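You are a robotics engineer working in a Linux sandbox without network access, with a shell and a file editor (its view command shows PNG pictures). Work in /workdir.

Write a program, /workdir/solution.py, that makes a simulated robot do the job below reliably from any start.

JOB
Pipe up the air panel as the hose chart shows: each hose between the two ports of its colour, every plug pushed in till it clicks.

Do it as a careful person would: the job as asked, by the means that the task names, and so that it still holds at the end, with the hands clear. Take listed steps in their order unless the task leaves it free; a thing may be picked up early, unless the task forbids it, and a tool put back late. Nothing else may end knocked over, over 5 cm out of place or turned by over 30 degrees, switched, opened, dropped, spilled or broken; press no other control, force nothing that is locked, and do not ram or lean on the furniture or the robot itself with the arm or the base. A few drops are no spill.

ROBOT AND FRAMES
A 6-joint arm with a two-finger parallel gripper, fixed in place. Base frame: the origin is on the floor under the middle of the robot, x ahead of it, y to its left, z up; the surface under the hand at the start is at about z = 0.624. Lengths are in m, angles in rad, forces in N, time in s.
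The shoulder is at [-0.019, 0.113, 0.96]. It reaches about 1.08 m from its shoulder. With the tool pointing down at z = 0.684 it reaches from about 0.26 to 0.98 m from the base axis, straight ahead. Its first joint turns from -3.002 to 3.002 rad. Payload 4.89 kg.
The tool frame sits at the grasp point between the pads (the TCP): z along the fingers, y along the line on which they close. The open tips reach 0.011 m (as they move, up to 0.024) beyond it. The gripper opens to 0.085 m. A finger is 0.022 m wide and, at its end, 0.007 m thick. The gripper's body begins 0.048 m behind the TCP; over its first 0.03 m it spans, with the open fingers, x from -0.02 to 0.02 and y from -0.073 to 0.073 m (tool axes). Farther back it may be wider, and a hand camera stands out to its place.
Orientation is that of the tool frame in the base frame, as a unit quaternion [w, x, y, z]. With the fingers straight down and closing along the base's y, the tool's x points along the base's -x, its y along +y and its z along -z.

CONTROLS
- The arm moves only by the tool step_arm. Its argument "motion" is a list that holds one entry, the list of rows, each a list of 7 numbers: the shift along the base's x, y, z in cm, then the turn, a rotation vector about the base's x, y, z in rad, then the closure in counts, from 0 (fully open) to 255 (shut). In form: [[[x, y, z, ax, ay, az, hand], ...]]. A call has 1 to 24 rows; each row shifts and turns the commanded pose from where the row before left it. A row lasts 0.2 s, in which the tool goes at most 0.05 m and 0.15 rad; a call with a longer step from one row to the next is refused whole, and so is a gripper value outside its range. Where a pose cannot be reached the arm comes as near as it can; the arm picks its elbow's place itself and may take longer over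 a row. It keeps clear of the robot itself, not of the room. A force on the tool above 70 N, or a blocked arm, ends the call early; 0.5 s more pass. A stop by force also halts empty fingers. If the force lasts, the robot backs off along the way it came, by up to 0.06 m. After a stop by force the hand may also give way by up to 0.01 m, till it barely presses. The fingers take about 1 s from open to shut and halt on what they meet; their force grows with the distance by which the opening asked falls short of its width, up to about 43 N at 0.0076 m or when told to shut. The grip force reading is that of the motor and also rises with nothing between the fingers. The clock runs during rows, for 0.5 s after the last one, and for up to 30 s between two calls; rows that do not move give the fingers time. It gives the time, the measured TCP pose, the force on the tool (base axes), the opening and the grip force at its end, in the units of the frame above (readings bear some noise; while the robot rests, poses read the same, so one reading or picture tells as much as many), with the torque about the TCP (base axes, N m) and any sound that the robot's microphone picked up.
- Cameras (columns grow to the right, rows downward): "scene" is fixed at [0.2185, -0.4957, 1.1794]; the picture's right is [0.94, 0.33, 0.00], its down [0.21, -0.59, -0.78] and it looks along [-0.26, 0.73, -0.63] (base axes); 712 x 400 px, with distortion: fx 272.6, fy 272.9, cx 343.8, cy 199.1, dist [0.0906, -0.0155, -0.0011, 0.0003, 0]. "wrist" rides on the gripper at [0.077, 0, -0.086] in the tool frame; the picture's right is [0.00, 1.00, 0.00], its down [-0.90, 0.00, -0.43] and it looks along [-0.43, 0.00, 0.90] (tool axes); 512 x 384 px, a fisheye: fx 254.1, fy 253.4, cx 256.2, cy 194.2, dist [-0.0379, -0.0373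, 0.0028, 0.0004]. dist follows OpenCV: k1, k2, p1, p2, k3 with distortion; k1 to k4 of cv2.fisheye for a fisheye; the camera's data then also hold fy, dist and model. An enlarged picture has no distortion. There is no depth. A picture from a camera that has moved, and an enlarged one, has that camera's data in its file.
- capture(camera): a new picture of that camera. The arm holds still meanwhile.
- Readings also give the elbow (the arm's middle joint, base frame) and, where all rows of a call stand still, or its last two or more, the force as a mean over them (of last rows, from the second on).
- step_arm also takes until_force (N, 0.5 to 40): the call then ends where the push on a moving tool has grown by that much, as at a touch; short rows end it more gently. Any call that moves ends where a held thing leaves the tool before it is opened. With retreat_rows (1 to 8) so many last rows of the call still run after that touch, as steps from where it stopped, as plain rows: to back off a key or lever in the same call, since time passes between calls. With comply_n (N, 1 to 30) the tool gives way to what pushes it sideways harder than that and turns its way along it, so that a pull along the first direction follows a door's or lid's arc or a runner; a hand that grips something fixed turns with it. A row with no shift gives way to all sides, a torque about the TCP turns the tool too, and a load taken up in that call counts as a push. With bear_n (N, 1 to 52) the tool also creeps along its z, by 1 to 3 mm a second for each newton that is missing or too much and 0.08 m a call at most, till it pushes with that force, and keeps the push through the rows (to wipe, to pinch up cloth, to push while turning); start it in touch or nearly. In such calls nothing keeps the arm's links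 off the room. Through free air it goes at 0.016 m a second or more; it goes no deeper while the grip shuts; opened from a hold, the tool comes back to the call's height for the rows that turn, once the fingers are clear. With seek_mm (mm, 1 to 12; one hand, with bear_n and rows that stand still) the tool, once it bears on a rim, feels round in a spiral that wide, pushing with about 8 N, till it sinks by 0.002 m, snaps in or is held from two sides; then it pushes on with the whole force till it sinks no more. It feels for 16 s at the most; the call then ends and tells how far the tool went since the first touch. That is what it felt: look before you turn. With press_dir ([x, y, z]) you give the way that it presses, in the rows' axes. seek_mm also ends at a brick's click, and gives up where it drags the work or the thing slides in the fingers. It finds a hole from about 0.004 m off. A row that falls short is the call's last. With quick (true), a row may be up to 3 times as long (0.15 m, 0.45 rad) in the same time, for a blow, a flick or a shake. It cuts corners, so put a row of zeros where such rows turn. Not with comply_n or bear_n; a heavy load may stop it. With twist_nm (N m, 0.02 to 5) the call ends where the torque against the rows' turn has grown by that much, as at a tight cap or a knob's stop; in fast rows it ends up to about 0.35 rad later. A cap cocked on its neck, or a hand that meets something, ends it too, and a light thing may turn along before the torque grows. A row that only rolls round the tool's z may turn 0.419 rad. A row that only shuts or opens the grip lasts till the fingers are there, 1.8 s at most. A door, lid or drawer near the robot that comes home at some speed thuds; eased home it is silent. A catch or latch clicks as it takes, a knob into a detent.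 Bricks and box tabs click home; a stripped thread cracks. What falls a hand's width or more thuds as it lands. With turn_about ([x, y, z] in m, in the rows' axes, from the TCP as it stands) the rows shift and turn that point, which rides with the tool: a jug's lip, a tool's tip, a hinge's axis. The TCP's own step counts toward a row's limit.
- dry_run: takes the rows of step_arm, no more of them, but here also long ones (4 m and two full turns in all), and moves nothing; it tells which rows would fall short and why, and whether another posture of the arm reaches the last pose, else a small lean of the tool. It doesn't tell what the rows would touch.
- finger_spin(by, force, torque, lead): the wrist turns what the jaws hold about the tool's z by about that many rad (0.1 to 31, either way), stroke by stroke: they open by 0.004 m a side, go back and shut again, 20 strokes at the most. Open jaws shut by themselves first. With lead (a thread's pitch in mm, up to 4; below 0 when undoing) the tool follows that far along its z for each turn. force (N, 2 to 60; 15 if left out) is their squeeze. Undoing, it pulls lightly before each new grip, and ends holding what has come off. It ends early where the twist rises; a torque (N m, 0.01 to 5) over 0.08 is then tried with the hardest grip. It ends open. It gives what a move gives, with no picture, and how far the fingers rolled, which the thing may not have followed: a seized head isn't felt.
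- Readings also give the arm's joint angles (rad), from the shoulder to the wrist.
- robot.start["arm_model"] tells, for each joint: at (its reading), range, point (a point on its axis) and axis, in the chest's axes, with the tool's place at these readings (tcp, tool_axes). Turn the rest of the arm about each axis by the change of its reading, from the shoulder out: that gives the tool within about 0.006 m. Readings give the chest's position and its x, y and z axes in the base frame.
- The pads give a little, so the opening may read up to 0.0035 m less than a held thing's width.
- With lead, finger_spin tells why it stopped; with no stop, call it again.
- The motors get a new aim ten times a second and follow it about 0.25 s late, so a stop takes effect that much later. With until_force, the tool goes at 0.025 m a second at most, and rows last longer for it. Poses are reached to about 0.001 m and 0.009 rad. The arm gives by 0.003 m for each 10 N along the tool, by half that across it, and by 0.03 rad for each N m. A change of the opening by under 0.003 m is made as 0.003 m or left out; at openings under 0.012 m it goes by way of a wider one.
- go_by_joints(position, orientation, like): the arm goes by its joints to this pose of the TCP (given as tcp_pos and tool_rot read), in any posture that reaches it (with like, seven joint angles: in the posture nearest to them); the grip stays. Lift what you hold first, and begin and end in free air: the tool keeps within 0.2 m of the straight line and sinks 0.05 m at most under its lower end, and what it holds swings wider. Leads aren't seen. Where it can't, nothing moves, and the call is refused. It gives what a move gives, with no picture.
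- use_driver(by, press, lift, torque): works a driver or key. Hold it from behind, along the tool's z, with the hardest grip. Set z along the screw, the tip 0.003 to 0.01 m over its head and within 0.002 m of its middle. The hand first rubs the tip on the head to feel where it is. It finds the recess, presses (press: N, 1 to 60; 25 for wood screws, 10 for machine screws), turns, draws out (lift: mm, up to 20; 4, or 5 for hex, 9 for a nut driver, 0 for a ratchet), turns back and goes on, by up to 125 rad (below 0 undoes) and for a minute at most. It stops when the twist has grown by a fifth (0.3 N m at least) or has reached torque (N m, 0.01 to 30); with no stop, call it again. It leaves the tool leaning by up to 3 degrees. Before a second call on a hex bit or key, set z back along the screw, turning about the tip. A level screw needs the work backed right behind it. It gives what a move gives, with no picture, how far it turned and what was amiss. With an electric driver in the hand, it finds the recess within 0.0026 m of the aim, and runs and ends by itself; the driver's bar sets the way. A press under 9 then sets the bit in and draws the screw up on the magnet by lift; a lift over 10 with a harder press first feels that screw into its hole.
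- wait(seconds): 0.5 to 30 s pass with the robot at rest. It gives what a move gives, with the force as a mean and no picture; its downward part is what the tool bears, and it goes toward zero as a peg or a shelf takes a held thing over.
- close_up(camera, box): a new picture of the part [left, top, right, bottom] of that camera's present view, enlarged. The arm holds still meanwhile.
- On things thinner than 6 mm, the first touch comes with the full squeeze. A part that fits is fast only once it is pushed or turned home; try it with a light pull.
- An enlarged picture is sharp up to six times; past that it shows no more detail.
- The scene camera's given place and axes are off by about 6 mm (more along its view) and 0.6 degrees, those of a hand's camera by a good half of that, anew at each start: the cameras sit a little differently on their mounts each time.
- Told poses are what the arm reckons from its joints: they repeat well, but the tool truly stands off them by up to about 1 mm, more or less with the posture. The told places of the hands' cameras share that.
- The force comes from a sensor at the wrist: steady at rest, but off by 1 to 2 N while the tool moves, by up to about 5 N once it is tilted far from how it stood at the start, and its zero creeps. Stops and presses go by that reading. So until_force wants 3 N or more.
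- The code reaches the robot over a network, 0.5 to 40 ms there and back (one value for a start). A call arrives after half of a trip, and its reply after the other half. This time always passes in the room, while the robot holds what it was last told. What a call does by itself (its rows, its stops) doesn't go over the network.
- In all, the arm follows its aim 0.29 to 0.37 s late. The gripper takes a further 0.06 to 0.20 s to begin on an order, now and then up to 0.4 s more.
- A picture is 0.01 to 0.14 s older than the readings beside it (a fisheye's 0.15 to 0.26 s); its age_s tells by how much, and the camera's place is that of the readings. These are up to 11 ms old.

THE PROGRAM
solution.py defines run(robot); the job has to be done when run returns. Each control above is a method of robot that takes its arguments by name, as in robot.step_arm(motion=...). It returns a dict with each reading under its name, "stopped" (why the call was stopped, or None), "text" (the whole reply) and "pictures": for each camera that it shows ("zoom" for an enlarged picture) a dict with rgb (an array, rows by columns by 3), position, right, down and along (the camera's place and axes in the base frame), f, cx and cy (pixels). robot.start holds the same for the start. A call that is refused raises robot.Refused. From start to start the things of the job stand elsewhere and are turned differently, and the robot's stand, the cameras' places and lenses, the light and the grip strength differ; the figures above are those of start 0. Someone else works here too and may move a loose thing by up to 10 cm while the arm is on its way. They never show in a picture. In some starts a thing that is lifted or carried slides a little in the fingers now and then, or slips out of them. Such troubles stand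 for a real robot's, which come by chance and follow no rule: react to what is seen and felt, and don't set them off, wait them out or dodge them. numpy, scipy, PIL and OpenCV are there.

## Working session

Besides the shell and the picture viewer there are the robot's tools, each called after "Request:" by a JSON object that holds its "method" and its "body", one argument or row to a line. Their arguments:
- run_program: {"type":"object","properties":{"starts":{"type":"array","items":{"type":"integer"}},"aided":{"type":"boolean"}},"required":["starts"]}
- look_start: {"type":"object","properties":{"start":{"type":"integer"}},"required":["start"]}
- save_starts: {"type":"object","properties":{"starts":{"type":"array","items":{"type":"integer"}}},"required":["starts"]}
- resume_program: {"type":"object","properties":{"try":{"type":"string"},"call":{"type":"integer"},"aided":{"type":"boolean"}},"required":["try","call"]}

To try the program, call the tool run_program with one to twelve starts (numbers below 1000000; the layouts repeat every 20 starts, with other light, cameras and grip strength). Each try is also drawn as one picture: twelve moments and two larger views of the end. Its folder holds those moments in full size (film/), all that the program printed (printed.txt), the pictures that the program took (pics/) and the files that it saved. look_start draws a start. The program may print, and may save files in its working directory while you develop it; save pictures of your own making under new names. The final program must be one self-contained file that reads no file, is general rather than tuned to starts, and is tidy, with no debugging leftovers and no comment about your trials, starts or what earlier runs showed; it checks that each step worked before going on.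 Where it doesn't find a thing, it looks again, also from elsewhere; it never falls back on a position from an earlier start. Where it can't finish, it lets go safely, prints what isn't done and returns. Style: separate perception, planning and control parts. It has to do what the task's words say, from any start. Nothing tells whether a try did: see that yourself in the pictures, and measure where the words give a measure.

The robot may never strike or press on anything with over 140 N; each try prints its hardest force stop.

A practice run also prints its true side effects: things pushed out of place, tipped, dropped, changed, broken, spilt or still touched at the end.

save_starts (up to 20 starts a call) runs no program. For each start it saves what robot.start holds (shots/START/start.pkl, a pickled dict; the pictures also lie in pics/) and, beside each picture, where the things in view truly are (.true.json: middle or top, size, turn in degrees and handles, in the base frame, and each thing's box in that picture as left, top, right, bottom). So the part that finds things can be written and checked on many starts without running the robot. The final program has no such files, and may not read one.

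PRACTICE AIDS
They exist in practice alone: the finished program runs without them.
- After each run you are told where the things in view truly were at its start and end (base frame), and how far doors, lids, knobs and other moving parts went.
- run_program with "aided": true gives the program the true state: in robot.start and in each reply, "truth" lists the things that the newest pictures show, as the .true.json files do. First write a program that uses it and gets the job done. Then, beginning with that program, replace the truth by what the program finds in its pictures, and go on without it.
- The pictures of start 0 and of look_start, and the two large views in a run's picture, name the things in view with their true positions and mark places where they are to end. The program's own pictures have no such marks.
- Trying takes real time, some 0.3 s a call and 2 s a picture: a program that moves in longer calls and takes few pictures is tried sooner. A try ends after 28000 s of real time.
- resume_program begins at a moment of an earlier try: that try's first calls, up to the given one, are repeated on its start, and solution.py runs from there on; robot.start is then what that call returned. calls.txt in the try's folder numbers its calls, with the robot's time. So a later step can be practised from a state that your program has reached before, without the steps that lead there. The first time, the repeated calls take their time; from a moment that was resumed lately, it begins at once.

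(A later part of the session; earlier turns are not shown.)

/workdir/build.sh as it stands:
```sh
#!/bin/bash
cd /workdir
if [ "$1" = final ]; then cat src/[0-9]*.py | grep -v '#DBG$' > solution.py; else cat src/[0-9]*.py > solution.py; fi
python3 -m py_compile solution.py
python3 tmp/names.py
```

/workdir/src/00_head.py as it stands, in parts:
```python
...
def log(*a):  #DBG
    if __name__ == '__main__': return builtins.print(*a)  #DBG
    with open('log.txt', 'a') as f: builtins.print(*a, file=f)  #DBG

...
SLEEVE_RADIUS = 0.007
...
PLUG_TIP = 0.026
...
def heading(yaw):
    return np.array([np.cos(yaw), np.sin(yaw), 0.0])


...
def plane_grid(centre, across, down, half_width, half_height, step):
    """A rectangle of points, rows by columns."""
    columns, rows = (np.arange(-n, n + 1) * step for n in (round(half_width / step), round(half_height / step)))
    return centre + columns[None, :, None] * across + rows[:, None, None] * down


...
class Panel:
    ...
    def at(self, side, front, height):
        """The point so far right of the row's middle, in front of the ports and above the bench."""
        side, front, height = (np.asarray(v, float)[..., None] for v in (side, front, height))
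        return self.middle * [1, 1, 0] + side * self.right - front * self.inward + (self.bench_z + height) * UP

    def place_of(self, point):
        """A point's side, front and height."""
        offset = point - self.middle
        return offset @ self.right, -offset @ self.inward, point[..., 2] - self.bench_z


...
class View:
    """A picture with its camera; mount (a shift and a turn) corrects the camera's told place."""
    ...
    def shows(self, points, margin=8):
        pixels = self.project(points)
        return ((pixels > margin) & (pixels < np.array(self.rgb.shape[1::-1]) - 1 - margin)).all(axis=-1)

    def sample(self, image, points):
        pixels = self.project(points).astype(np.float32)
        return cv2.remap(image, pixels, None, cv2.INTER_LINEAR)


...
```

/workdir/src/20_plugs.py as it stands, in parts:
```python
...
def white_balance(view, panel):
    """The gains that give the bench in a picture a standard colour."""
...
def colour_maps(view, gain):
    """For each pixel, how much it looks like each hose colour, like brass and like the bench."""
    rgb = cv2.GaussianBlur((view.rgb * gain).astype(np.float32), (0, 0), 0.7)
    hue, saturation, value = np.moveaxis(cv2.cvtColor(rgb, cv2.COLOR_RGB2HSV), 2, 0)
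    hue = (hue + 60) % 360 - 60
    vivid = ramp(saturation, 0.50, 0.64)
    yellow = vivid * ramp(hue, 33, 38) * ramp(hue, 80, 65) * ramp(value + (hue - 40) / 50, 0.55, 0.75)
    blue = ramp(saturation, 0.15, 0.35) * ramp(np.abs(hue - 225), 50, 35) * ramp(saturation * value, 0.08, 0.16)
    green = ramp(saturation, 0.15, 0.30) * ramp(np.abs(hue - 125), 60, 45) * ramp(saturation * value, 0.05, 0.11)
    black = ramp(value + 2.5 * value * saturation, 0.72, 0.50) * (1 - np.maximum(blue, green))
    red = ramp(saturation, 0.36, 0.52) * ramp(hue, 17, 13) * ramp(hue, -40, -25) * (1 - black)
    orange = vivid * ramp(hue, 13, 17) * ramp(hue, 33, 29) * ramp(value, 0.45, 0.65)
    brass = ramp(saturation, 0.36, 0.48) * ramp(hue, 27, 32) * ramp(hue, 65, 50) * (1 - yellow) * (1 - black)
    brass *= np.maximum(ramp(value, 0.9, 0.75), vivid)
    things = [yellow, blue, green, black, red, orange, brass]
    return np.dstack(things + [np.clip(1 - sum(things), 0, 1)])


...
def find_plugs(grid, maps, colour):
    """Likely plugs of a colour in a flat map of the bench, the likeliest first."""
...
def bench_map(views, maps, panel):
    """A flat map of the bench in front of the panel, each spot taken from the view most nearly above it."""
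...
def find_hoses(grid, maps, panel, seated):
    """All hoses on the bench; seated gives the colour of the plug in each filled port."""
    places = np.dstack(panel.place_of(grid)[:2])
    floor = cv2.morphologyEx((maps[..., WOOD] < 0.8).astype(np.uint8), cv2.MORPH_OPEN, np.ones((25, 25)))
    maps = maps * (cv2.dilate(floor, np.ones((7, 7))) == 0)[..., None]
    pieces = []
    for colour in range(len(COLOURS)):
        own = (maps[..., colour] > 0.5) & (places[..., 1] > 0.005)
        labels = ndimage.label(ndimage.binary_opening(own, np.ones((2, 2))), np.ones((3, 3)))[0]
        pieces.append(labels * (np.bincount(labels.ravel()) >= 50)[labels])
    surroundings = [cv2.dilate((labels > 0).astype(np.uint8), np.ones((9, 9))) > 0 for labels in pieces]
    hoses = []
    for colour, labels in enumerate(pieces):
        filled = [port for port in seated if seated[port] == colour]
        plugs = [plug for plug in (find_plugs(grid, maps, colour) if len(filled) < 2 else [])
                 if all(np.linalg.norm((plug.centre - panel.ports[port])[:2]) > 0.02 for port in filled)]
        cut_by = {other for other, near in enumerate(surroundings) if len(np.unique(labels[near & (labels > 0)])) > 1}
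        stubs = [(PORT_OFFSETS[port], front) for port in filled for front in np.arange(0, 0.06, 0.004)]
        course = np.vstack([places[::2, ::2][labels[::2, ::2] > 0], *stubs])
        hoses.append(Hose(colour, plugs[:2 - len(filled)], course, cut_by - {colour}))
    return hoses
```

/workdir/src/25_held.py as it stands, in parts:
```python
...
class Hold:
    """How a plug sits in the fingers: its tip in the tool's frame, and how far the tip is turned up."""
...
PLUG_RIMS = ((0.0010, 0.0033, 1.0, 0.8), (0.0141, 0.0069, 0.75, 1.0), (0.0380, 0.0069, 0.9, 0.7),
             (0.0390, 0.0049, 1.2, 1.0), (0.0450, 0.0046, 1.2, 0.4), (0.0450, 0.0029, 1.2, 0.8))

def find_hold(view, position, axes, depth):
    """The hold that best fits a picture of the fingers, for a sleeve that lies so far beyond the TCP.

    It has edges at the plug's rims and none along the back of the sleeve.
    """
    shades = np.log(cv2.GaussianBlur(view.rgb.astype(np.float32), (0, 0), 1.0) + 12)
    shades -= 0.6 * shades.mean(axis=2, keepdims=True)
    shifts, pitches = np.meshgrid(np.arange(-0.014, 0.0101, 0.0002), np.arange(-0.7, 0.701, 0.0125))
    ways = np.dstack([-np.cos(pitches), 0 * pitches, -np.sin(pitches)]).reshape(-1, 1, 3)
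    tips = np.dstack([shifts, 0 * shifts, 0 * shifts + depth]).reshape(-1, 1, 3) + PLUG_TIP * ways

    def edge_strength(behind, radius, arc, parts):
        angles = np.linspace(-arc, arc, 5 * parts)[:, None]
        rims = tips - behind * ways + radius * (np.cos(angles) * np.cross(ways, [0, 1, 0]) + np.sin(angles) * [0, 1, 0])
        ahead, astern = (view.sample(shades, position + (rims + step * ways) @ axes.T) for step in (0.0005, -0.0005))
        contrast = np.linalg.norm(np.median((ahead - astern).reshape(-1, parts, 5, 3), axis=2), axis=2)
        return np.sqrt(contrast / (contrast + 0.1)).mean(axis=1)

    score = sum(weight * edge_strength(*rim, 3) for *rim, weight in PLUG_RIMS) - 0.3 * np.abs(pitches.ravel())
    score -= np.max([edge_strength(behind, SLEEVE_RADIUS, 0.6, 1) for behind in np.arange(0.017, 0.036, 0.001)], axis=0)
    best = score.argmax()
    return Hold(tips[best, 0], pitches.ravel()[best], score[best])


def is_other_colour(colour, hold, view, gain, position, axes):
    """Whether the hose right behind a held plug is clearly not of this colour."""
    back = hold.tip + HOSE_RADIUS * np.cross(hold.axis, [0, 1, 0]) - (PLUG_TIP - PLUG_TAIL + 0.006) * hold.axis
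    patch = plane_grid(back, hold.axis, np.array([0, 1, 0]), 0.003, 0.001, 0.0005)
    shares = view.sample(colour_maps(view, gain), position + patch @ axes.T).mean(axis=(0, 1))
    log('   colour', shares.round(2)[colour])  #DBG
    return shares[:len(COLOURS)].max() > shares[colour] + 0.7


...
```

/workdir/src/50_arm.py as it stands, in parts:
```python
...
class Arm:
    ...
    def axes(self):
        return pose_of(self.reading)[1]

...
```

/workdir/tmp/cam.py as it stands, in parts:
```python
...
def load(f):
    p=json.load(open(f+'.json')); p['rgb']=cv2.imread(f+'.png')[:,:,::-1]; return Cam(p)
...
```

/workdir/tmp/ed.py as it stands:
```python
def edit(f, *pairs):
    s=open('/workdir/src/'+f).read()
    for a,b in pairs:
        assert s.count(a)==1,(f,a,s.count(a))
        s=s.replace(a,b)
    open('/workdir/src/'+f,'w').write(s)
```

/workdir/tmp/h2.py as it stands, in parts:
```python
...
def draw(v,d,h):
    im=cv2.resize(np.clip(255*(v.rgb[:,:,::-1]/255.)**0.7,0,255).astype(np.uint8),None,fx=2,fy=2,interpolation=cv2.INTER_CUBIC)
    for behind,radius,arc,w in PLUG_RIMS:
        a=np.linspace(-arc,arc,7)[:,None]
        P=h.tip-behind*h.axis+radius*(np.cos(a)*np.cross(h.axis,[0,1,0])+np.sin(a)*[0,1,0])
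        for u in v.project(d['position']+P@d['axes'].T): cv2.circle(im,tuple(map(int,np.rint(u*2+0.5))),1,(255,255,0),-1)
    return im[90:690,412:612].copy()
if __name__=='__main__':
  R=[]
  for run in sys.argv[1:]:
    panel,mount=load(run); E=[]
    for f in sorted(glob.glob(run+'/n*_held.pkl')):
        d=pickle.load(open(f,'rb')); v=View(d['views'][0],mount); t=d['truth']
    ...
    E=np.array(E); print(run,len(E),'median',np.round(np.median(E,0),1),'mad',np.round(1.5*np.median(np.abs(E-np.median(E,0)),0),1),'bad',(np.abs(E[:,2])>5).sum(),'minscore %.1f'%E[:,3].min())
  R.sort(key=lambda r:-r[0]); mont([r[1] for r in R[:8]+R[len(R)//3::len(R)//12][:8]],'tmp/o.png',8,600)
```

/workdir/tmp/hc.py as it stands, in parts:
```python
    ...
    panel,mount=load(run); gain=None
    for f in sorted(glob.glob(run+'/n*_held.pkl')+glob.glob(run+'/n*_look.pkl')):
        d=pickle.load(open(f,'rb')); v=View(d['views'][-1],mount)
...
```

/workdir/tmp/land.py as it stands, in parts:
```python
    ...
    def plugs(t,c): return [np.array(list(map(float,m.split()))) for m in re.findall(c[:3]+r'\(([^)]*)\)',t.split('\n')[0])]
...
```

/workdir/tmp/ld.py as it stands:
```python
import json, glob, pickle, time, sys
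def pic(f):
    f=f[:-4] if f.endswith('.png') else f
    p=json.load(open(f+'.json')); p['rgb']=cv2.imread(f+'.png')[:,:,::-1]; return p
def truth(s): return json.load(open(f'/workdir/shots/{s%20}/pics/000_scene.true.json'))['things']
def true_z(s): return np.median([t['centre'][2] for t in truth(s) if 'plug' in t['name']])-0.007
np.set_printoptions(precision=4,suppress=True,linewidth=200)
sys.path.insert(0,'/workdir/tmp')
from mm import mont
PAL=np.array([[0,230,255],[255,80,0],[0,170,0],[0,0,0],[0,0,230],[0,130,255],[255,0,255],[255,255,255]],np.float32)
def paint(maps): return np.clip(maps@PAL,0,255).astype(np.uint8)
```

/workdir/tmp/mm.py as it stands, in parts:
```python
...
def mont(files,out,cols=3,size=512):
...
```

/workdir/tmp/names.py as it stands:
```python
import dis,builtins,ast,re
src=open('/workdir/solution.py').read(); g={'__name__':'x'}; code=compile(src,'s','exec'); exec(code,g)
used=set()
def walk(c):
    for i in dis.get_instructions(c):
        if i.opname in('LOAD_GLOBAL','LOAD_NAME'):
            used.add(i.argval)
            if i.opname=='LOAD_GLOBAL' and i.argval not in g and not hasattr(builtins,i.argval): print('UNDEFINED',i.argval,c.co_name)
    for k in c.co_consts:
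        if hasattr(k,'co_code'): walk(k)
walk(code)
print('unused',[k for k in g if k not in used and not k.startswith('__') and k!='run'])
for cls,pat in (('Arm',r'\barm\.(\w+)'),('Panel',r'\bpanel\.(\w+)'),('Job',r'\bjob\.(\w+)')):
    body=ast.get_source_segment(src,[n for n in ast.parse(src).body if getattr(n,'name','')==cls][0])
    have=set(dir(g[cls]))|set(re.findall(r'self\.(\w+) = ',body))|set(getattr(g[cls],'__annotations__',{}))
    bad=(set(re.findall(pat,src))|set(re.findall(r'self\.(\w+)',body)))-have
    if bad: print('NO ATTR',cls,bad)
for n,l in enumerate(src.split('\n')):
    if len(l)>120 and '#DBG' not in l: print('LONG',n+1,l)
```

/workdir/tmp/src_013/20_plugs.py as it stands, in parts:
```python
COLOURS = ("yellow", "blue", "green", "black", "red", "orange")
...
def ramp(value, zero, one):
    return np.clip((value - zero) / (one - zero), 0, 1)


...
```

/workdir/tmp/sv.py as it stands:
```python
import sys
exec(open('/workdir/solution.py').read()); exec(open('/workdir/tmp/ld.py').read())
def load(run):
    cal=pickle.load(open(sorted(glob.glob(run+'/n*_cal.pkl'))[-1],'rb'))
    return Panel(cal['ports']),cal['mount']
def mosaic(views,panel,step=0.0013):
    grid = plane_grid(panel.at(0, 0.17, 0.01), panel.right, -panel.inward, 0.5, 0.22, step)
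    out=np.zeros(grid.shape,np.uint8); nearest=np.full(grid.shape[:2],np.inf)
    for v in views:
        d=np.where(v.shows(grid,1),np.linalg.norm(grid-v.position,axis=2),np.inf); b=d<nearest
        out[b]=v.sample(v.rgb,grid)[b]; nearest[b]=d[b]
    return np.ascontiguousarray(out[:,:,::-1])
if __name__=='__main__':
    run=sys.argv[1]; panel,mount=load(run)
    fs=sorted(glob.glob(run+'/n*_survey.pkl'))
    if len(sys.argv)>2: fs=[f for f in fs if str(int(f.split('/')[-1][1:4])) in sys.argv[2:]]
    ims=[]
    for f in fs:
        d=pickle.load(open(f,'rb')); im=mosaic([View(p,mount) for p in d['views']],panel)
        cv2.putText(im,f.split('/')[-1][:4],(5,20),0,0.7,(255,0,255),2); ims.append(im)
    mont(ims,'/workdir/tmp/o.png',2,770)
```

```bash
cd /workdir; cat > tmp/miss.py <<'E'
import sys,re
for r in sys.argv[2:]:
    print('==',r)
    for blk in open(r+'/log.txt').read().split('STEP')[1:]:
        if 'MISSED' in blk or 'PLUG FAILED' in blk or 'REGRIP' in blk:
            out=[];L=[re.sub(r' +',' ',l) for l in blk.split('\nsurvey')[0].split('\n') if not re.search('look|touch|colour 1.0',l)]
            for i,l in enumerate(L):
                if 'push' in l and '[0. 0. 0.]' in l: continue
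                out.append(l.replace(' push','').replace('stopped in','').replace('the force on the tool changed by as much as was aske','force').replace('[ ','[').replace(' ]',']'))
            print('*',' |'.join(out)[:int(sys.argv[1])])
E
python3 tmp/miss.py 900 runs/016_start35 runs/016_start37 runs/016_start34 runs/015_start29 runs/016_start33
```

```text
== runs/016_start35
*  yellow to 5 0.11 from [0.316 0.099 0.007] 533.5 | plug h 8.9 pitch -10.2 score 1.35 r 7 open 26.0 side 0.0 swerve 0 cost 6.0 | shut 0.0136 height 25.1 [-1.21 -0.03 -0.94] | expect [-0.3 0.6 16.2] | held 24 0.0136 [0.2 0. 16.2] pitch -10 score 3.0 | held 25 0.0136 [-5.2 0. 16.2] pitch 11 score 3.2 | [-0.4 2.6 -0.1] [-0.1 -0. -0.1] | [-0.2 6.3 -0.2] [-0.2 0.2 -0.1] | [-0. 7.2 -0.1] [-0.1 -14.4 3.3] | [-0.1 7.5 -0.5] [0.1 -28.2 7.4] | [-0.3 7.7 -0.8] [-0.7 -29.7 4.6] | [-0.4 7.8 -1.2] [0. -33.6 5.2] | REGRIP | [0.1 9. 1.7] [-0.1 0.2 -0.1] | [-0.1 14.2 1.7] [0.3 0.4 0.1] | [0.1 19.4 1.6] [-0.1 0.6 0.5] | [0.1 23.8 1.6] [-0.5 0.6 0.8] | MISSED BORE 0.0 0.0 | held 26 0.0 [-1.2 0. 16.2] pitch 36 score 2.9 | colour 0.46 | PLUG FAILED
*  yellow to 5 0.11 from [-0.024 0.029 0.007] 646.6 | plug h 9.1 pitch -10.9 score 1.33 r 7 open 26.0 side 0.0 swerve 0 cost 2.0 | shut 0.0136 height 26.1 [-0.89 0.36 -1.04] | expect [-1.5 -0.8 17.1] | held 29 0.0136 [-1.2 -0. 17.] pitch -11 score 3.0 | colour 0.98 | held 30 0.0136 [-5.8 0. 17.] pitch 9 score 3.2 | [0.3 2.8 -0.7] [0.4 0.4 0.2] | [0.7 6.4 -0.8] [0.1 -1.2 0.2] | [0.7 6.8 -0.8] [0. -17.8 4.4] | [0.5 7.1 -1.] [1. -25.5 5.2] | [0.2 7.2 -1.2] [0.9 -31.1 4.9] | REGRIP | [0.1 8. 1.1] [-0.3 0.7 -0.2] | [0. 12.9 1.] [0.2 0. 0.2] | [0.3 17.9 0.7] [-0.3 0.7 0.2] | [0.2 23.1 0.8] [-0. 0.3 0.1] | MISSED BORE 0.0 0.0 | held 31 0.0 [-0.2 0. 17.] pitch 27 score 3.1 | colour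 0.21 | PLUG FAILED
*  yellow to 5 None from [-0.009 0.184 0.007] 849.0 | plug h 10.1 pitch -15.8 score 1.26 r 7 open 21.5 side -2.3 swerve 0 cost 10.2 | shut 0.0131 height 29.2 [0.31 -0.17 5.09] | expect [-4.6 -0.1 19.1] | held 38 0.0131 [-14. 0. 19.1] pitch 11 score 2.7 | colour 0.97 | held 39 0.0131 [-14. 0. 19.1] pitch 10 score 2.9 | colour 0.91 | [-0.3 -1.4 0.5] [-0.2 -11.6 3.2] | MISSED BORE 0.0 0.0 | held 40 0.0131 [-11.4 -0. 19.1] pitch -9 score 2.7 | colour 0.4 | [-0.7 -2.9 -3.5] [-0.2 -16.4 -2.2] | MISSED BORE 0.0 0.0022 | held 41 0.0131 [-11.2 -0. 19.1] pitch -7 score 2.9 | colour 0.29 | [-0.2 -2.2 -2.6] [0.2 -15.4 -1.7] | MISSED BORE 0.0 -0.0022 | held 42 0.0131 [-11. -0. 19.1] pitch -5 score 2.8 | colour 0.44 | [-0.1 2.4 0.5] [-0.1 -1.8 0.8] | [-0.2 5.1 1.1] [-0.2 -5.8 4.7] | [-0.4 7.7 0.5] [0.5 -12.1 3.9] | [-0.2 9.5 -2.9] [0.2 -18.5 -0.1] | [-0.4 12.7 -6.1] [1.1 -22.9 -6.4] | [-0.6 16. -7.2] [0
*  yellow to 5 None from [0.142 0.034 0.007] 1073.6 | plug h 8.7 pitch -9.4 score 1.38 r 7 open 26.0 side 0.0 swerve 0 cost 5.0 | shut 0.0136 height 25.6 [-1.03 0.14 -1.69] | expect [-1.7 0.9 16.9] | held 50 0.0136 [-1.2 -0. 16.9] pitch -10 score 3.2 | held 51 0.0136 [-6.4 0. 16.9] pitch 13 score 3.2 | [-0.2 3.4 -0.4] [0.3 -0.1 0.] | [0.3 7.1 -0.4] [0.1 -2.2 0.2] | [0.2 7.4 -0.6] [0.3 -17.6 5.3] | [0.2 7.9 -0.9] [0.7 -28.2 5.3] | [0.1 8.1 -1.2] [0.7 -32.7 4.8] | REGRIP | [-0. 9.6 1.3] [0.2 0.3 0.2] | [-0. 14.6 1.4] [0.4 0.9 0.] | [0.2 19.2 1.2] [0.3 0.6 0.3] | [0.1 24.4 1.7] [-0.1 0.5 0.5] | MISSED BORE 0.0 0.0 | held 52 0.0 [-1.6 0. 16.9] pitch 40 score 2.8 | PLUG FAILED
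== runs/016_start37
*  yellow to 5 None from [-0.032 0.2 0.007] 746.4 | plug h 10.2 pitch -15.8 score 1.02 r 7 open 26.0 side 0.0 swerve 0 cost 0.0 | shut 0.0131 height 27.4 [-0.08 -0.7 0.15] | expect [-2.1 -0.2 17.2] | held 36 0.0131 [-3.4 -0. 17.2] pitch -6 score 3.0 | held 37 0.0131 [-4. -0. 17.2] pitch -5 score 3.0 | [-0.3 2.9 0.1] [-0.6 -1.3 0.3] | [-0.3 4.1 -0.1] [-0.5 -9.6 2.8] | [-0.4 4.1 0.1] [0.4 -19. 5.] | MISSED BORE 0.0 0.0 | held 38 0.0131 [-1. -0. 17.2] pitch -17 score 3.1 | [-0.8 0.9 -0.3] [0.6 -5.8 0.9] | [-0.8 1. -0.1] [0.6 -13.2 1.2] | MISSED BORE 0.0 0.0022 | held 39 0.0131 [-9.8 0. 17.2] pitch 6 score 2.9 | [0.5 2.6 -0.1] [0.3 -0.1 -0.8] | [0.4 6.5 -0.1] [0.2 0.4 -0.9] | [0.2 11. -0.1] [0.4 -2.1 -0.] | [0. 11.2 -0.3] [1.2 -16.5 3.2] | [0.1 11.5 -0.5] [0.7 -28.9 5.4] | [0.8 18.6 -4.1] [1.3 -13.7 -6.4] | [0.6 21.7 -5.6] [1.6 -14.6 -8.9] | REGRIP | [1.1 23.5 0.4] [0.5 0.5 -0.2] | MISSED BORE
*  yellow to 5 None from [-0.201 0.115 0.007] 897.7 | plug h 9.6 pitch -13.2 score 1.00 r 7 open 26.0 side 0.0 swerve 2 cost 2.0 | shut 0.0131 height 26.2 [-0.46 -0.58 -0.27] | expect [-1.9 0.5 16.6] | held 45 0.0131 [-4.4 0. 16.6] pitch 7 score 3.0 | colour 0.99 | held 46 0.0131 [-10.4 0. 16.6] pitch 26 score 3.0 | colour 0.76 | PLUG FAILED | heard thud 954.4
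== runs/016_start34
*  orange to 4 -0.245 from [0.416 0.1 0.007] 1050.7 | plug h 8.6 pitch -8.8 score 1.19 r 7 open 26.0 side 0.0 swerve 0 cost 9.0 | shut 0.0133 height 25.1 [-0.78 -0.13 1.32] | expect [-0.6 -0.4 16.5] | held 54 0.0133 [-1. -0. 16.5] pitch -9 score 3.2 | held 55 0.0133 [-6. 0. 16.5] pitch 12 score 3.2 | [-0. 3. -0.4] [-0.1 0.1 0.1] | [-0. 7. -0.8] [-0.1 -0.5 0.1] | [-0.1 7.4 -0.7] [1.1 -17.7 4.7] | [-0.4 7.6 -0.4] [1.6 -25.7 5.4] | [-0.5 8.1 -0.6] [1.1 -28.7 4.2] | [-0.5 9.7 -0.3] [0.1 -31.5 5.3] | REGRIP | [1. 10.8 1.5] [-0.1 0.7 0.2] | [0.3 15.4 1.9] [-0.1 0.1 0.4] | [-0.1 20.3 1.9] [-0.2 0.1 0.4] | MISSED BORE 0.0 0.0 | held 56 0.0 [-0.6 0. 16.5] pitch 30 score 3.4 | colour 0.41 | PLUG FAILED
== runs/015_start29
*  green to 11 None from [0.291 0.173 0.007] 496.7 | plug h 10.0 pitch -15.1 score 1.26 r 7 open 23.5 side 1.2 swerve 0 cost 11.1 | shut 0.0133 height 28.0 [0.02 0.33 -0.33] | expect [-7.9 1. 18.] | held 22 0.0133 [-6.8 -0. 18.] pitch -4 score 3.1 | held 23 0.0133 [-6.6 -0. 18.] pitch -4 score 3.2 | [-0.3 -1.5 0.7] [0. -13.1 4.] | MISSED BORE 0.0 0.0 | held 24 0.0133 [-7.2 -0. 18.] pitch -4 score 3.2 | [-0.3 1.6 -0.1] [1. -2.9 0.1] | [-0.1 5. -0.2] [1.2 -4.5 0.7] | [-0.2 8. 0.2] [-0.3 -11. 1.3] | heard snap 551.3 | [-0.1 11.6 0.2] [-1.1 -15.1 2.2] | [-0.1 11.7 0.4] [-1.1 -18.9 0.8]
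*  orange to 1 None from [-0.243 0.133 0.007] 982.1 | plug h 7.0 pitch -0.9 score 1.03 r 7 open 26.0 side 0.0 swerve -22 cost 11.0 | shut 0.0133 height 24.8 [-1. -0.09 3.89] | expect [-0.8 0.2 17.8] | held 47 0.0133 [3.8 0. 17.8] pitch 11 score 3.0 | colour 0.59 | held 48 0.0133 [2. 0. 17.8] pitch 40 score 3.2 | colour 0.77 | PLUG FAILED | stop  row 4: force 1031.8 [-0.6 0.4 -0.4] z 0.649
== runs/016_start33
*  green to 11 None from [0.288 0.191 0.007] 371.8 | plug h 12.1 pitch -13.0 score 0.78 r 7 open 23.5 side 1.2 swerve 0 cost 3.3 | shut 0.0132 height 27.8 [0.45 0.09 -0.07] | expect [-1.8 -0.2 15.7] | held 18 0.0132 [0.2 0. 15.7] pitch -6 score 3.1 | held 19 0.0132 [0.8 0. 15.7] pitch -7 score 3.0 | [0.1 -3.6 -0.] [-0.4 -21.4 4.6] | MISSED BORE 0.0 0.0 | held 20 0.0132 [0.6 0. 15.7] pitch -6 score 3.1 | [-0.1 2.1 0.7] [-1.1 -5.1 1.1] | [-0.2 3.6 0.6] [-0.8 -8.6 2.] | [-0.4 4.7 0.9] [-1.2 -13.6 3.4] | [-0.5 5.4 1.1] [-0.4 -17.2 4.2] | [-0.2 7.5 0.9] [-0.7 -16.7 4.1] | heard snap 428.8 | [-0.4 9.7 1.2] [-1.1 -22.1 3.5]
```

```bash
cd /workdir; cat > tmp/h3.py <<'E'
exec(open('/workdir/tmp/h2.py').read().split("if __name__=='__main__':\n  R")[0])
R=[]
for a in sys.argv[1:]:
    run,ns=a.split(':'); run='runs/'+run; panel,mount=load(run)
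    for n in ns.split(','):
        d=pickle.load(open(run+'/n%03d_held.pkl'%int(n),'rb')); v=View(d['views'][0],mount)
        h=find_hold(v,d['position'],d['axes'],d['depth']); im=draw(v,d,h)
        cv2.putText(im,'%s/%s p%.0f s%.1f'%(run[-2:],n,np.degrees(h.pitch),h.score),(2,15),0,0.6,(255,0,255),2); R.append(im)
mont(R,'tmp/o.png',8,500)
E
python3 tmp/h3.py 016_start35:24,25,38,39,40 016_start37:36,37,38,39,45,46 016_start34:55 015_start29:23,47,48 016_start33:19
```

```text
(no output)
```

View /workdir/tmp/o.png

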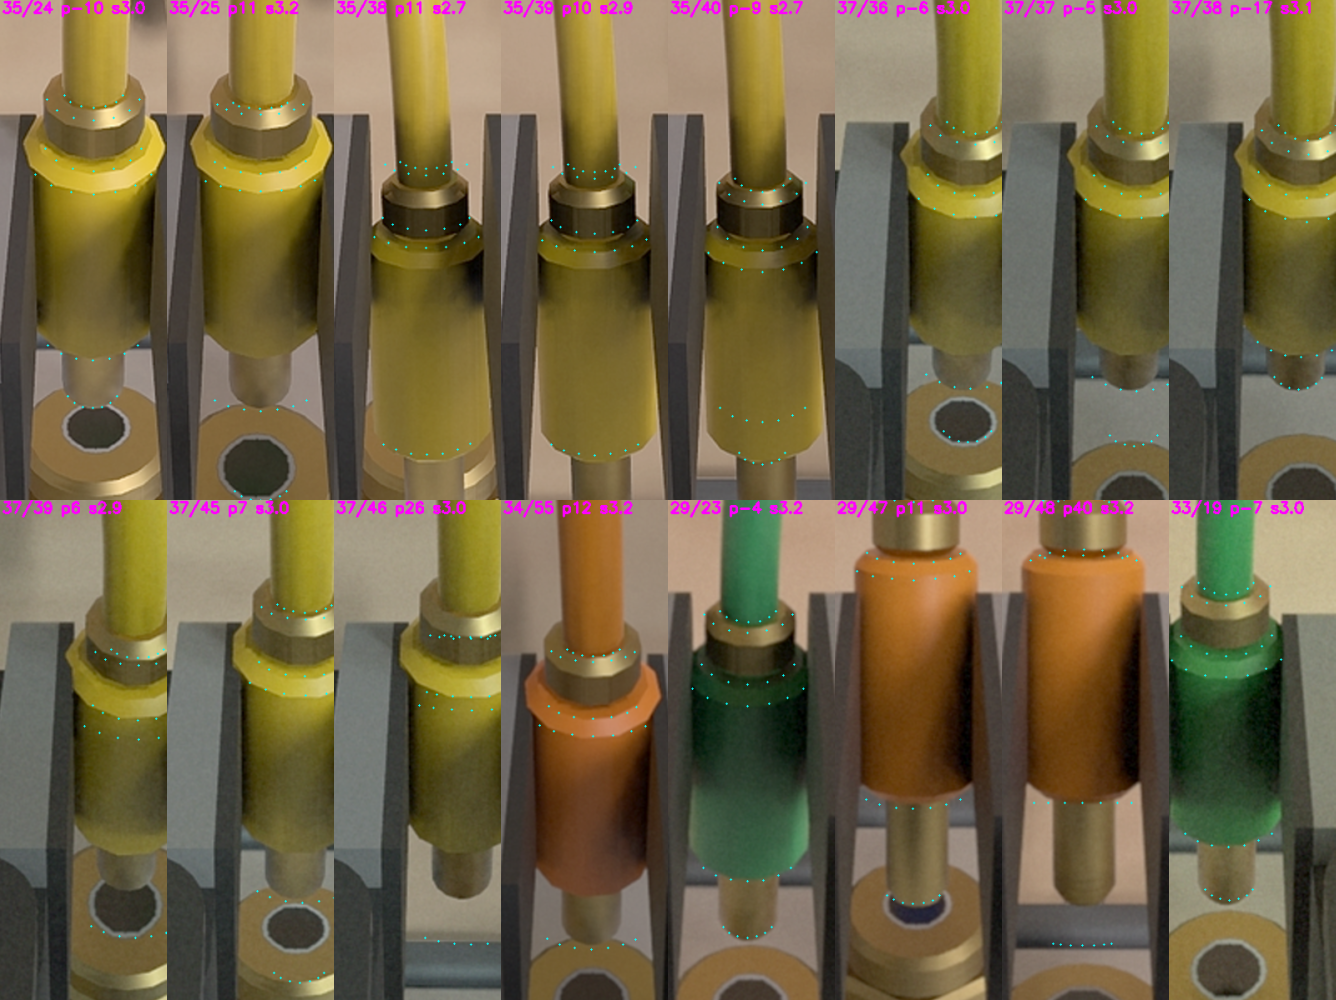

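```bash
cd /workdir; python3 - <<'E'
exec(open('/workdir/tmp/ed.py').read())
s=open('src/25_held.py').read()
old=s[s.index('def find_hold'):s.index('def is_other_colour')]
edit('25_held.py',(old,'''def find_hold(views, position, axes, depth):
    """The hold that best fits pictures of the fingers, for a sleeve that lies so far beyond the TCP.

    It has edges at the plug's rims and none along the back of the sleeve. An edge counts only if all the pictures
    show it, which rules out the background. The tool's pose is that of the last picture.
    """
    shades = np.log([cv2.GaussianBlur(view.rgb.astype(np.float32), (0, 0), 1.0) + 12 for view in views])
    shades = np.dstack(shades - 0.6 * shades.mean(axis=3, keepdims=True))
    shifts, pitches = np.meshgrid(np.arange(-0.018, 0.0121, 0.0002), np.arange(-0.7, 0.701, 0.0125))
    ways = np.dstack([-np.cos(pitches), 0 * pitches, -np.sin(pitches)]).reshape(-1, 1, 3)
    tips = np.dstack([shifts, 0 * shifts, 0 * shifts + depth]).reshape(-1, 1, 3) + PLUG_TIP * ways

    def edge_strength(behind, radius, arc):
        angles = np.linspace(-arc, arc, 9)[:, None]
        rims = tips - behind * ways + radius * (np.cos(angles) * np.cross(ways, [0, 1, 0]) + np.sin(angles) * [0, 1, 0])
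        ahead, astern = (views[-1].sample(shades, position + (rims + step * ways) @ axes.T) for step in (5e-4, -5e-4))
        contrast = np.linalg.norm((ahead - astern).reshape(-1, 3, 3, len(views), 3).mean(axis=2), axis=3).min(axis=2)
        return np.sqrt(contrast / (contrast + 0.1)).mean(axis=1)

    score = sum(weight * edge_strength(*rim) for *rim, weight in PLUG_RIMS) - 0.3 * np.abs(pitches.ravel())
    score -= np.max([edge_strength(behind, SLEEVE_RADIUS, 0.8) for behind in np.arange(0.017, 0.036, 0.001)], axis=0)
    best = score.argmax()
    find_hold.margin = score[best] - score[np.linalg.norm(tips[:, 0] - tips[best, 0], axis=1) > 0.004].max()  #DBG
    return Hold(tips[best, 0], pitches.ravel()[best], score[best])


'''))
E
./build.sh
cat > tmp/h4.py <<'E'
exec(open('/workdir/tmp/h2.py').read().split("if __name__=='__main__':\n  R")[0])
from multiprocessing import Pool
def one(run):
    panel,mount=load(run); R=[]; prev=None
    for f in sorted(glob.glob(run+'/n*_held.pkl')+glob.glob(run+'/n*_look.pkl')):
        d=pickle.load(open(f,'rb')); vs=[View(p,mount) for p in d['views']]
        if 'look' in f: k=0; prev=None; lp=np.degrees(np.arcsin(d['plug']['axis'][2])); continue
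        k+=1
        if len(vs)==1:
            if k!=2: prev=vs[0]; continue
            vs=[prev]+vs
        h=find_hold(vs,d['position'],d['axes'],d['depth']); im=draw(vs[-1],d,h)
        cv2.putText(im,'%s/%s p%.0f(%.0f)'%(run.split('start')[1],f[-12:-9],np.degrees(h.pitch),lp),(2,18),0,0.6,(255,0,255),2)
        cv2.putText(im,'s%.1f m%.2f'%(h.score,find_hold.margin),(2,40),0,0.6,(255,0,255),2)
        R.append((abs(np.degrees(h.pitch)-lp),find_hold.margin,h.score,im))
    return R
R=sum(Pool(2).map(one,sys.argv[1:]),[])
print(len(R),*[np.percentile([r[i] for r in R],[0,5,50,95,100]).round(2) for i in range(3)])
mont([r[3] for r in sorted(R,key=lambda r:-r[0])[:8]+sorted(R,key=lambda r:r[1])[:8]],'tmp/o.png',8,450)
E
time OMP_NUM_THREADS=1 python3 tmp/h4.py runs/015_* runs/016_*
python3 - <<'E'
import glob,re
for r in sorted(glob.glob('/workdir/runs/01[356]_*')):
    P=[]
    for b in open(r+'/log.txt').read().split('heard snap')[:-1]:
        m=re.findall(r'push \[(.*?)\] \[(.*?)\]',b)[-1]; P.append(round(-float(m[1].split()[1])))
    print(r[-2:],max(P),end='; ')
E
```

```text
unused []
152 [ 0.    0.05  0.73  3.63 22.96] [0.01 0.17 0.43 0.53 0.58] [2.82 3.02 3.3  3.51 3.55]
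t0 19; t1 21; 10 20; 11 20; t2 20; t4 19; t5 20; t7 20; 29 20; 39 19; 23 21; 26 21; 28 20; 32 19; 33 20; 34 20; 35 19; 36 19; 37 20; 38 21; 
real	1m1.860s
user	1m57.341s
sys	0m1.526s
```

View /workdir/tmp/o.png

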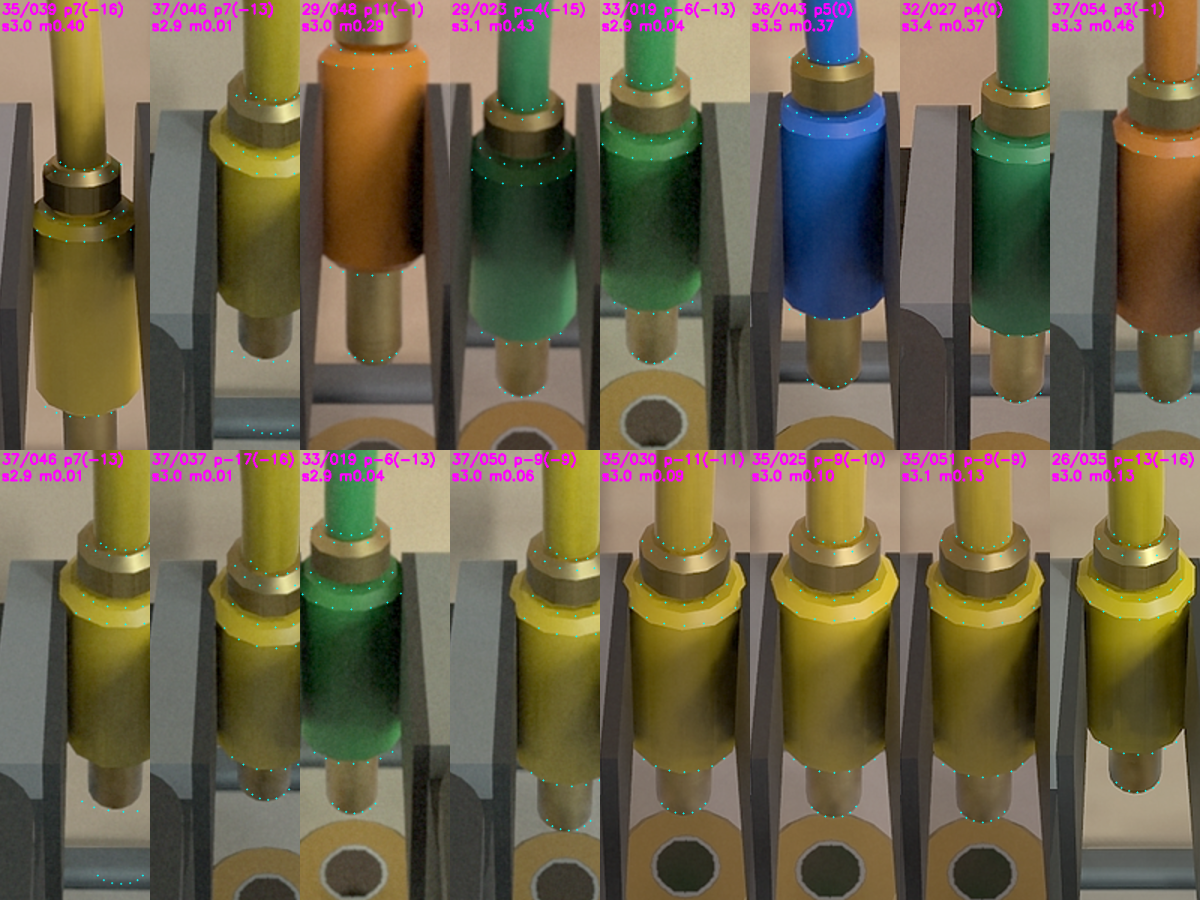

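```bash
cd /workdir; cat > tmp/g.py <<'E'
exec(open('/workdir/tmp/sv.py').read().split("if __name__")[0])
run='runs/016_start33'; panel,mount=load(run); d=pickle.load(open(run+'/n041_survey.pkl','rb')); v=min([View(p,mount) for p in d['views']],key=lambda v:panel.place_of(v.position)[0])
c=np.array([0.361,0.7295,0.628]); P=c+np.arange(-11,12,1.5)[None,:,None]*0.001*heading(np.radians(5))
g=white_balance(v,panel); rgb=v.sample(cv2.GaussianBlur((v.rgb*g).astype(np.float32),(0,0),0.7),P); print(cv2.cvtColor(rgb,cv2.COLOR_RGB2HSV)[0].T.round(2)); print(v.sample(colour_maps(v,g),P)[0][:,[3,6,7]].T.round(2))
# darkest wood (shadows): saturation against value over many surveys
H=np.zeros((10,10))
for run in sorted(glob.glob('runs/01[356]_*')):
    panel,mount=load(run)
    for f in sorted(glob.glob(run+'/n*_survey.pkl'))[-1:]:
        for p in pickle.load(open(f,'rb'))['views']:
            v=View(p,mount); G=plane_grid(panel.at(0.2,0.17,0),panel.right,panel.inward,0.25,0.15,0.001)
            hsv=cv2.cvtColor(v.sample(cv2.GaussianBlur((v.rgb*white_balance(v,panel)).astype(np.float32),(0,0),0.7),G),cv2.COLOR_RGB2HSV)[v.shows(G)]
            H+=np.histogram2d(hsv[:,2],hsv[:,1],[np.arange(0,1.01,.1),np.arange(0,.51,.05)])[0]
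print(H.astype(int))
E
python3 tmp/g.py
```

```text
[[25.5  24.61 26.57 22.86 17.16 13.58 21.5  30.11 16.64 27.13 28.55 26.42 27.23 26.51 25.69 26.17]
 [ 0.35  0.34  0.32  0.15  0.09  0.08  0.08  0.08  0.11  0.26  0.35  0.37  0.4   0.38  0.37  0.37]
 [ 0.75  0.56  0.31  0.31  0.42  0.47  0.33  0.23  0.2   0.2   0.35  0.55  0.64  0.73  0.82  0.87]]
[[0.   0.   0.76 1.   0.89 0.7  1.   1.   1.   1.   0.36 0.   0.   0.   0.   0.  ]
 [0.   0.   0.   0.   0.   0.   0.   0.   0.   0.   0.   0.   0.02 0.   0.   0.  ]
 [1.   1.   0.24 0.   0.11 0.3  0.   0.   0.   0.   0.64 1.   0.98 1.   1.   1.  ]]
[[      0       0       0       0       0       0       0       0       0       0]
 [      0       2       4       3       1       1       1       1       3       7]
 [      1       5       8      10      12       9      48     115     150     112]
 [      2      18      31      35      33     164     933    1490    1708    1943]
 [      5      65     313     233     189    1029    4229   10027   10949    7988]
 [      7     161    1564    1400    1142    5849   12650   42763   18514   10979]
 [      8     231    3249    2227    2319   13545   27044  119220   21118   11957]
 [      3      75    3015    3196    3216   16011   60134  213709   16465   10485]
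 [      4      68    1751    2212    3006    8008  173809  444513   21230   13250]
 [      0       4     154     588    1271    4480  887789 1735200   13053   10156]]
```

```bash
cd /workdir; cat > tmp/g.py <<'E'
exec(open('/workdir/tmp/sv.py').read().split("if __name__")[0])
run='runs/016_start33'; panel,mount=load(run); d=pickle.load(open(run+'/n041_survey.pkl','rb')); V=sorted([View(p,mount) for p in d['views']],key=lambda v:panel.place_of(v.position)[0])
M=[colour_maps(v,white_balance(v,panel)) for v in V]; grid,m=bench_map(V,M,panel)
print([(np.round(panel.place_of(p.centre),3),round(p.score,2)) for p in find_plugs(grid,m,3)])
c=np.array([0.361,0.7295,0.628]); G=plane_grid(c,panel.right,-panel.inward,0.035,0.035,0.0002); ims=[]
for v,l in zip(V[:2],M): ims+=[v.sample(v.rgb,G)[:,:,::-1].copy(),paint(v.sample(l,G))]
mont(ims,'tmp/o.png',4,250)
E
python3 tmp/g.py
```

```text
[(array([-0.147, -0.008,  0.007]), np.float64(0.87)), (array([-0.003, -0.017,  0.007]), np.float64(0.38)), (array([-0.295,  0.122,  0.007]), np.float64(0.3))]
```

View /workdir/tmp/o.png

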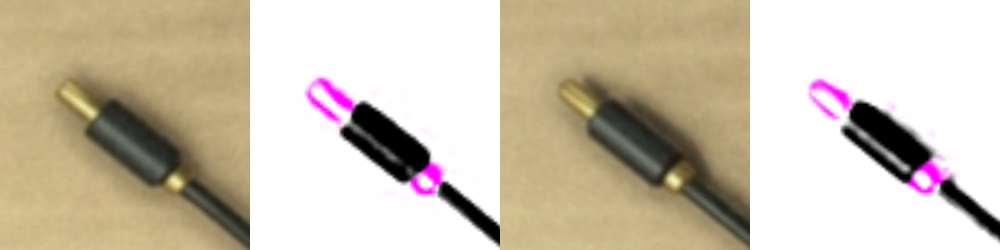

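```bash
cd /workdir; cat > tmp/ev.py <<'E'
exec(open('/workdir/tmp/sv.py').read().split("if __name__")[0])
from multiprocessing import Pool
fp=find_plugs; ALL={}
def find_plugs(g,m,c): ALL[c]=fp(g,m,c); return ALL[c]
def one(run):
    panel,mount=load(run); R=[]
    for f in sorted(glob.glob(run+'/n*_survey.pkl'))[:16:2]:
        d=pickle.load(open(f,'rb')); V=[View(p,mount) for p in d['views']]; M=[colour_maps(v,white_balance(v,panel)) for v in V]; ALL.clear()
        for h in find_hoses(*bench_map(V,M,panel),panel,d['seated']):
            filled=[p for p in d['seated'] if d['seated'][p]==h.colour]; n=2-len(filled)
            if not n: continue
            rest=[p.score for p in ALL[h.colour] if not any(p is q for q in h.plugs) and panel.place_of(p.centre)[1]>0.003]
            R.append((h.colour,h.plugs[-1].score if len(h.plugs)==n else 0,max(rest,default=0),f[5:-11]))
    return R
R=sum(Pool(2).map(one,sys.argv[1:]),[])
for c in range(6):
    r=[x for x in R if x[0]==c]; print(COLOURS[c],len(r),np.percentile([x[1] for x in r],[0,3,10,25,50]).round(2),'false',np.percentile([x[2] for x in r],[75,90,97,100]).round(2),[x[3] for x in sorted(r,key=lambda x:x[1])[:3]])
E
export OMP_NUM_THREADS=1; python3 tmp/ev.py runs/01[356]_*
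python3 - <<'E'
exec(open('/workdir/tmp/ed.py').read())
edit('20_plugs.py',('''    black = ramp(value + 2.5 * value * saturation, 0.72, 0.50) * (1 - np.maximum(blue, green))
''','''    dark = ramp(value + 2.5 * value * saturation, 0.72, 0.50)
    gloss = cv2.morphologyEx(dark, cv2.MORPH_CLOSE, np.ones((9, 9))) * ramp(saturation, 0.25, 0.15)
    black = np.maximum(dark, gloss) * (1 - np.maximum(blue, green))
'''),
('''    brass = ramp(saturation, 0.36, 0.48) * ramp(hue, 27, 32) * ramp(hue, 65, 50) * (1 - yellow) * (1 - black)
    brass *= np.maximum(ramp(value, 0.9, 0.75), vivid)
''','''    dull = ramp(saturation, 0.36, 0.48) * ramp(hue, 27, 32) * np.maximum(ramp(value, 0.9, 0.75), vivid)
    shining = ramp(saturation, 0.30, 0.38) * ramp(hue, 30, 33)
    brass = np.maximum(dull, shining) * ramp(hue, 65, 50) * (1 - yellow) * (1 - black)
'''),
('''                 if all(np.linalg.norm((plug.centre''','''                 if panel.place_of(plug.centre)[1] > 0
                 and all(np.linalg.norm((plug.centre'''))
E
./build.sh; python3 tmp/g.py; python3 tmp/ev.py runs/01[356]_*
```

```text
yellow 92 [0.34 0.76 0.87 1.02 1.15] false [0.   0.   0.41 0.48] ['016_start32/n040', '013_start11/n038', '013_start11/n034']
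blue 95 [0.53 0.65 0.71 0.84 0.95] false [0.   0.19 0.46 0.56] ['016_start32/n032', '016_start33/n033', '015_start39/n030']
green 83 [0.58 0.69 0.77 0.95 1.16] false [0.   0.   0.32 0.45] ['016_start23/n038', '016_start28/n016', '013_start2/n014']
black 119 [0.   0.47 0.79 0.97 1.1 ] false [0.   0.   0.43 0.5 ] ['016_start33/n045', '016_start33/n041', '013_start5/n050']
red 66 [0.62 0.7  0.84 1.   1.11] false [0.   0.   0.42 0.46] ['016_start33/n002', '013_start0/n008', '013_start1/n008']
orange 139 [0.   0.46 0.66 0.86 1.09] false [0. 0. 0. 0.] ['013_start2/n036', '016_start26/n048', '013_start2/n044']
unused []
[(array([-0.297,  0.122,  0.007]), np.float64(0.99)), (array([-0.147, -0.008,  0.007]), np.float64(0.95)), (array([-0.003, -0.017,  0.007]), np.float64(0.41))]
yellow 92 [0.36 0.96 1.06 1.16 1.23] false [0.   0.28 0.42 0.52] ['016_start32/n040', '013_start11/n038', '013_start11/n034']
blue 95 [0.56 0.7  0.85 0.98 1.09] false [0.   0.34 0.53 0.63] ['016_start32/n032', '015_start39/n030', '013_start0/n024']
green 83 [0.64 0.79 0.97 1.15 1.29] false [0.   0.   0.41 0.49] ['016_start28/n016', '013_start2/n014', '016_start28/n024']
black 119 [0.   0.85 0.97 1.04 1.2 ] false [0.   0.06 0.5  0.54] ['013_start5/n050', '013_start5/n042', '016_start36/n022']
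red 66 [0.75 0.91 1.02 1.12 1.2 ] false [0.   0.   0.42 0.46] ['013_start0/n002', '016_start33/n002', '013_start1/n002']
orange 139 [0.4  0.51 0.8  0.99 1.18] false [0.   0.   0.   0.42] ['016_start26/n048', '013_start5/n010', '016_start33/n025']
```

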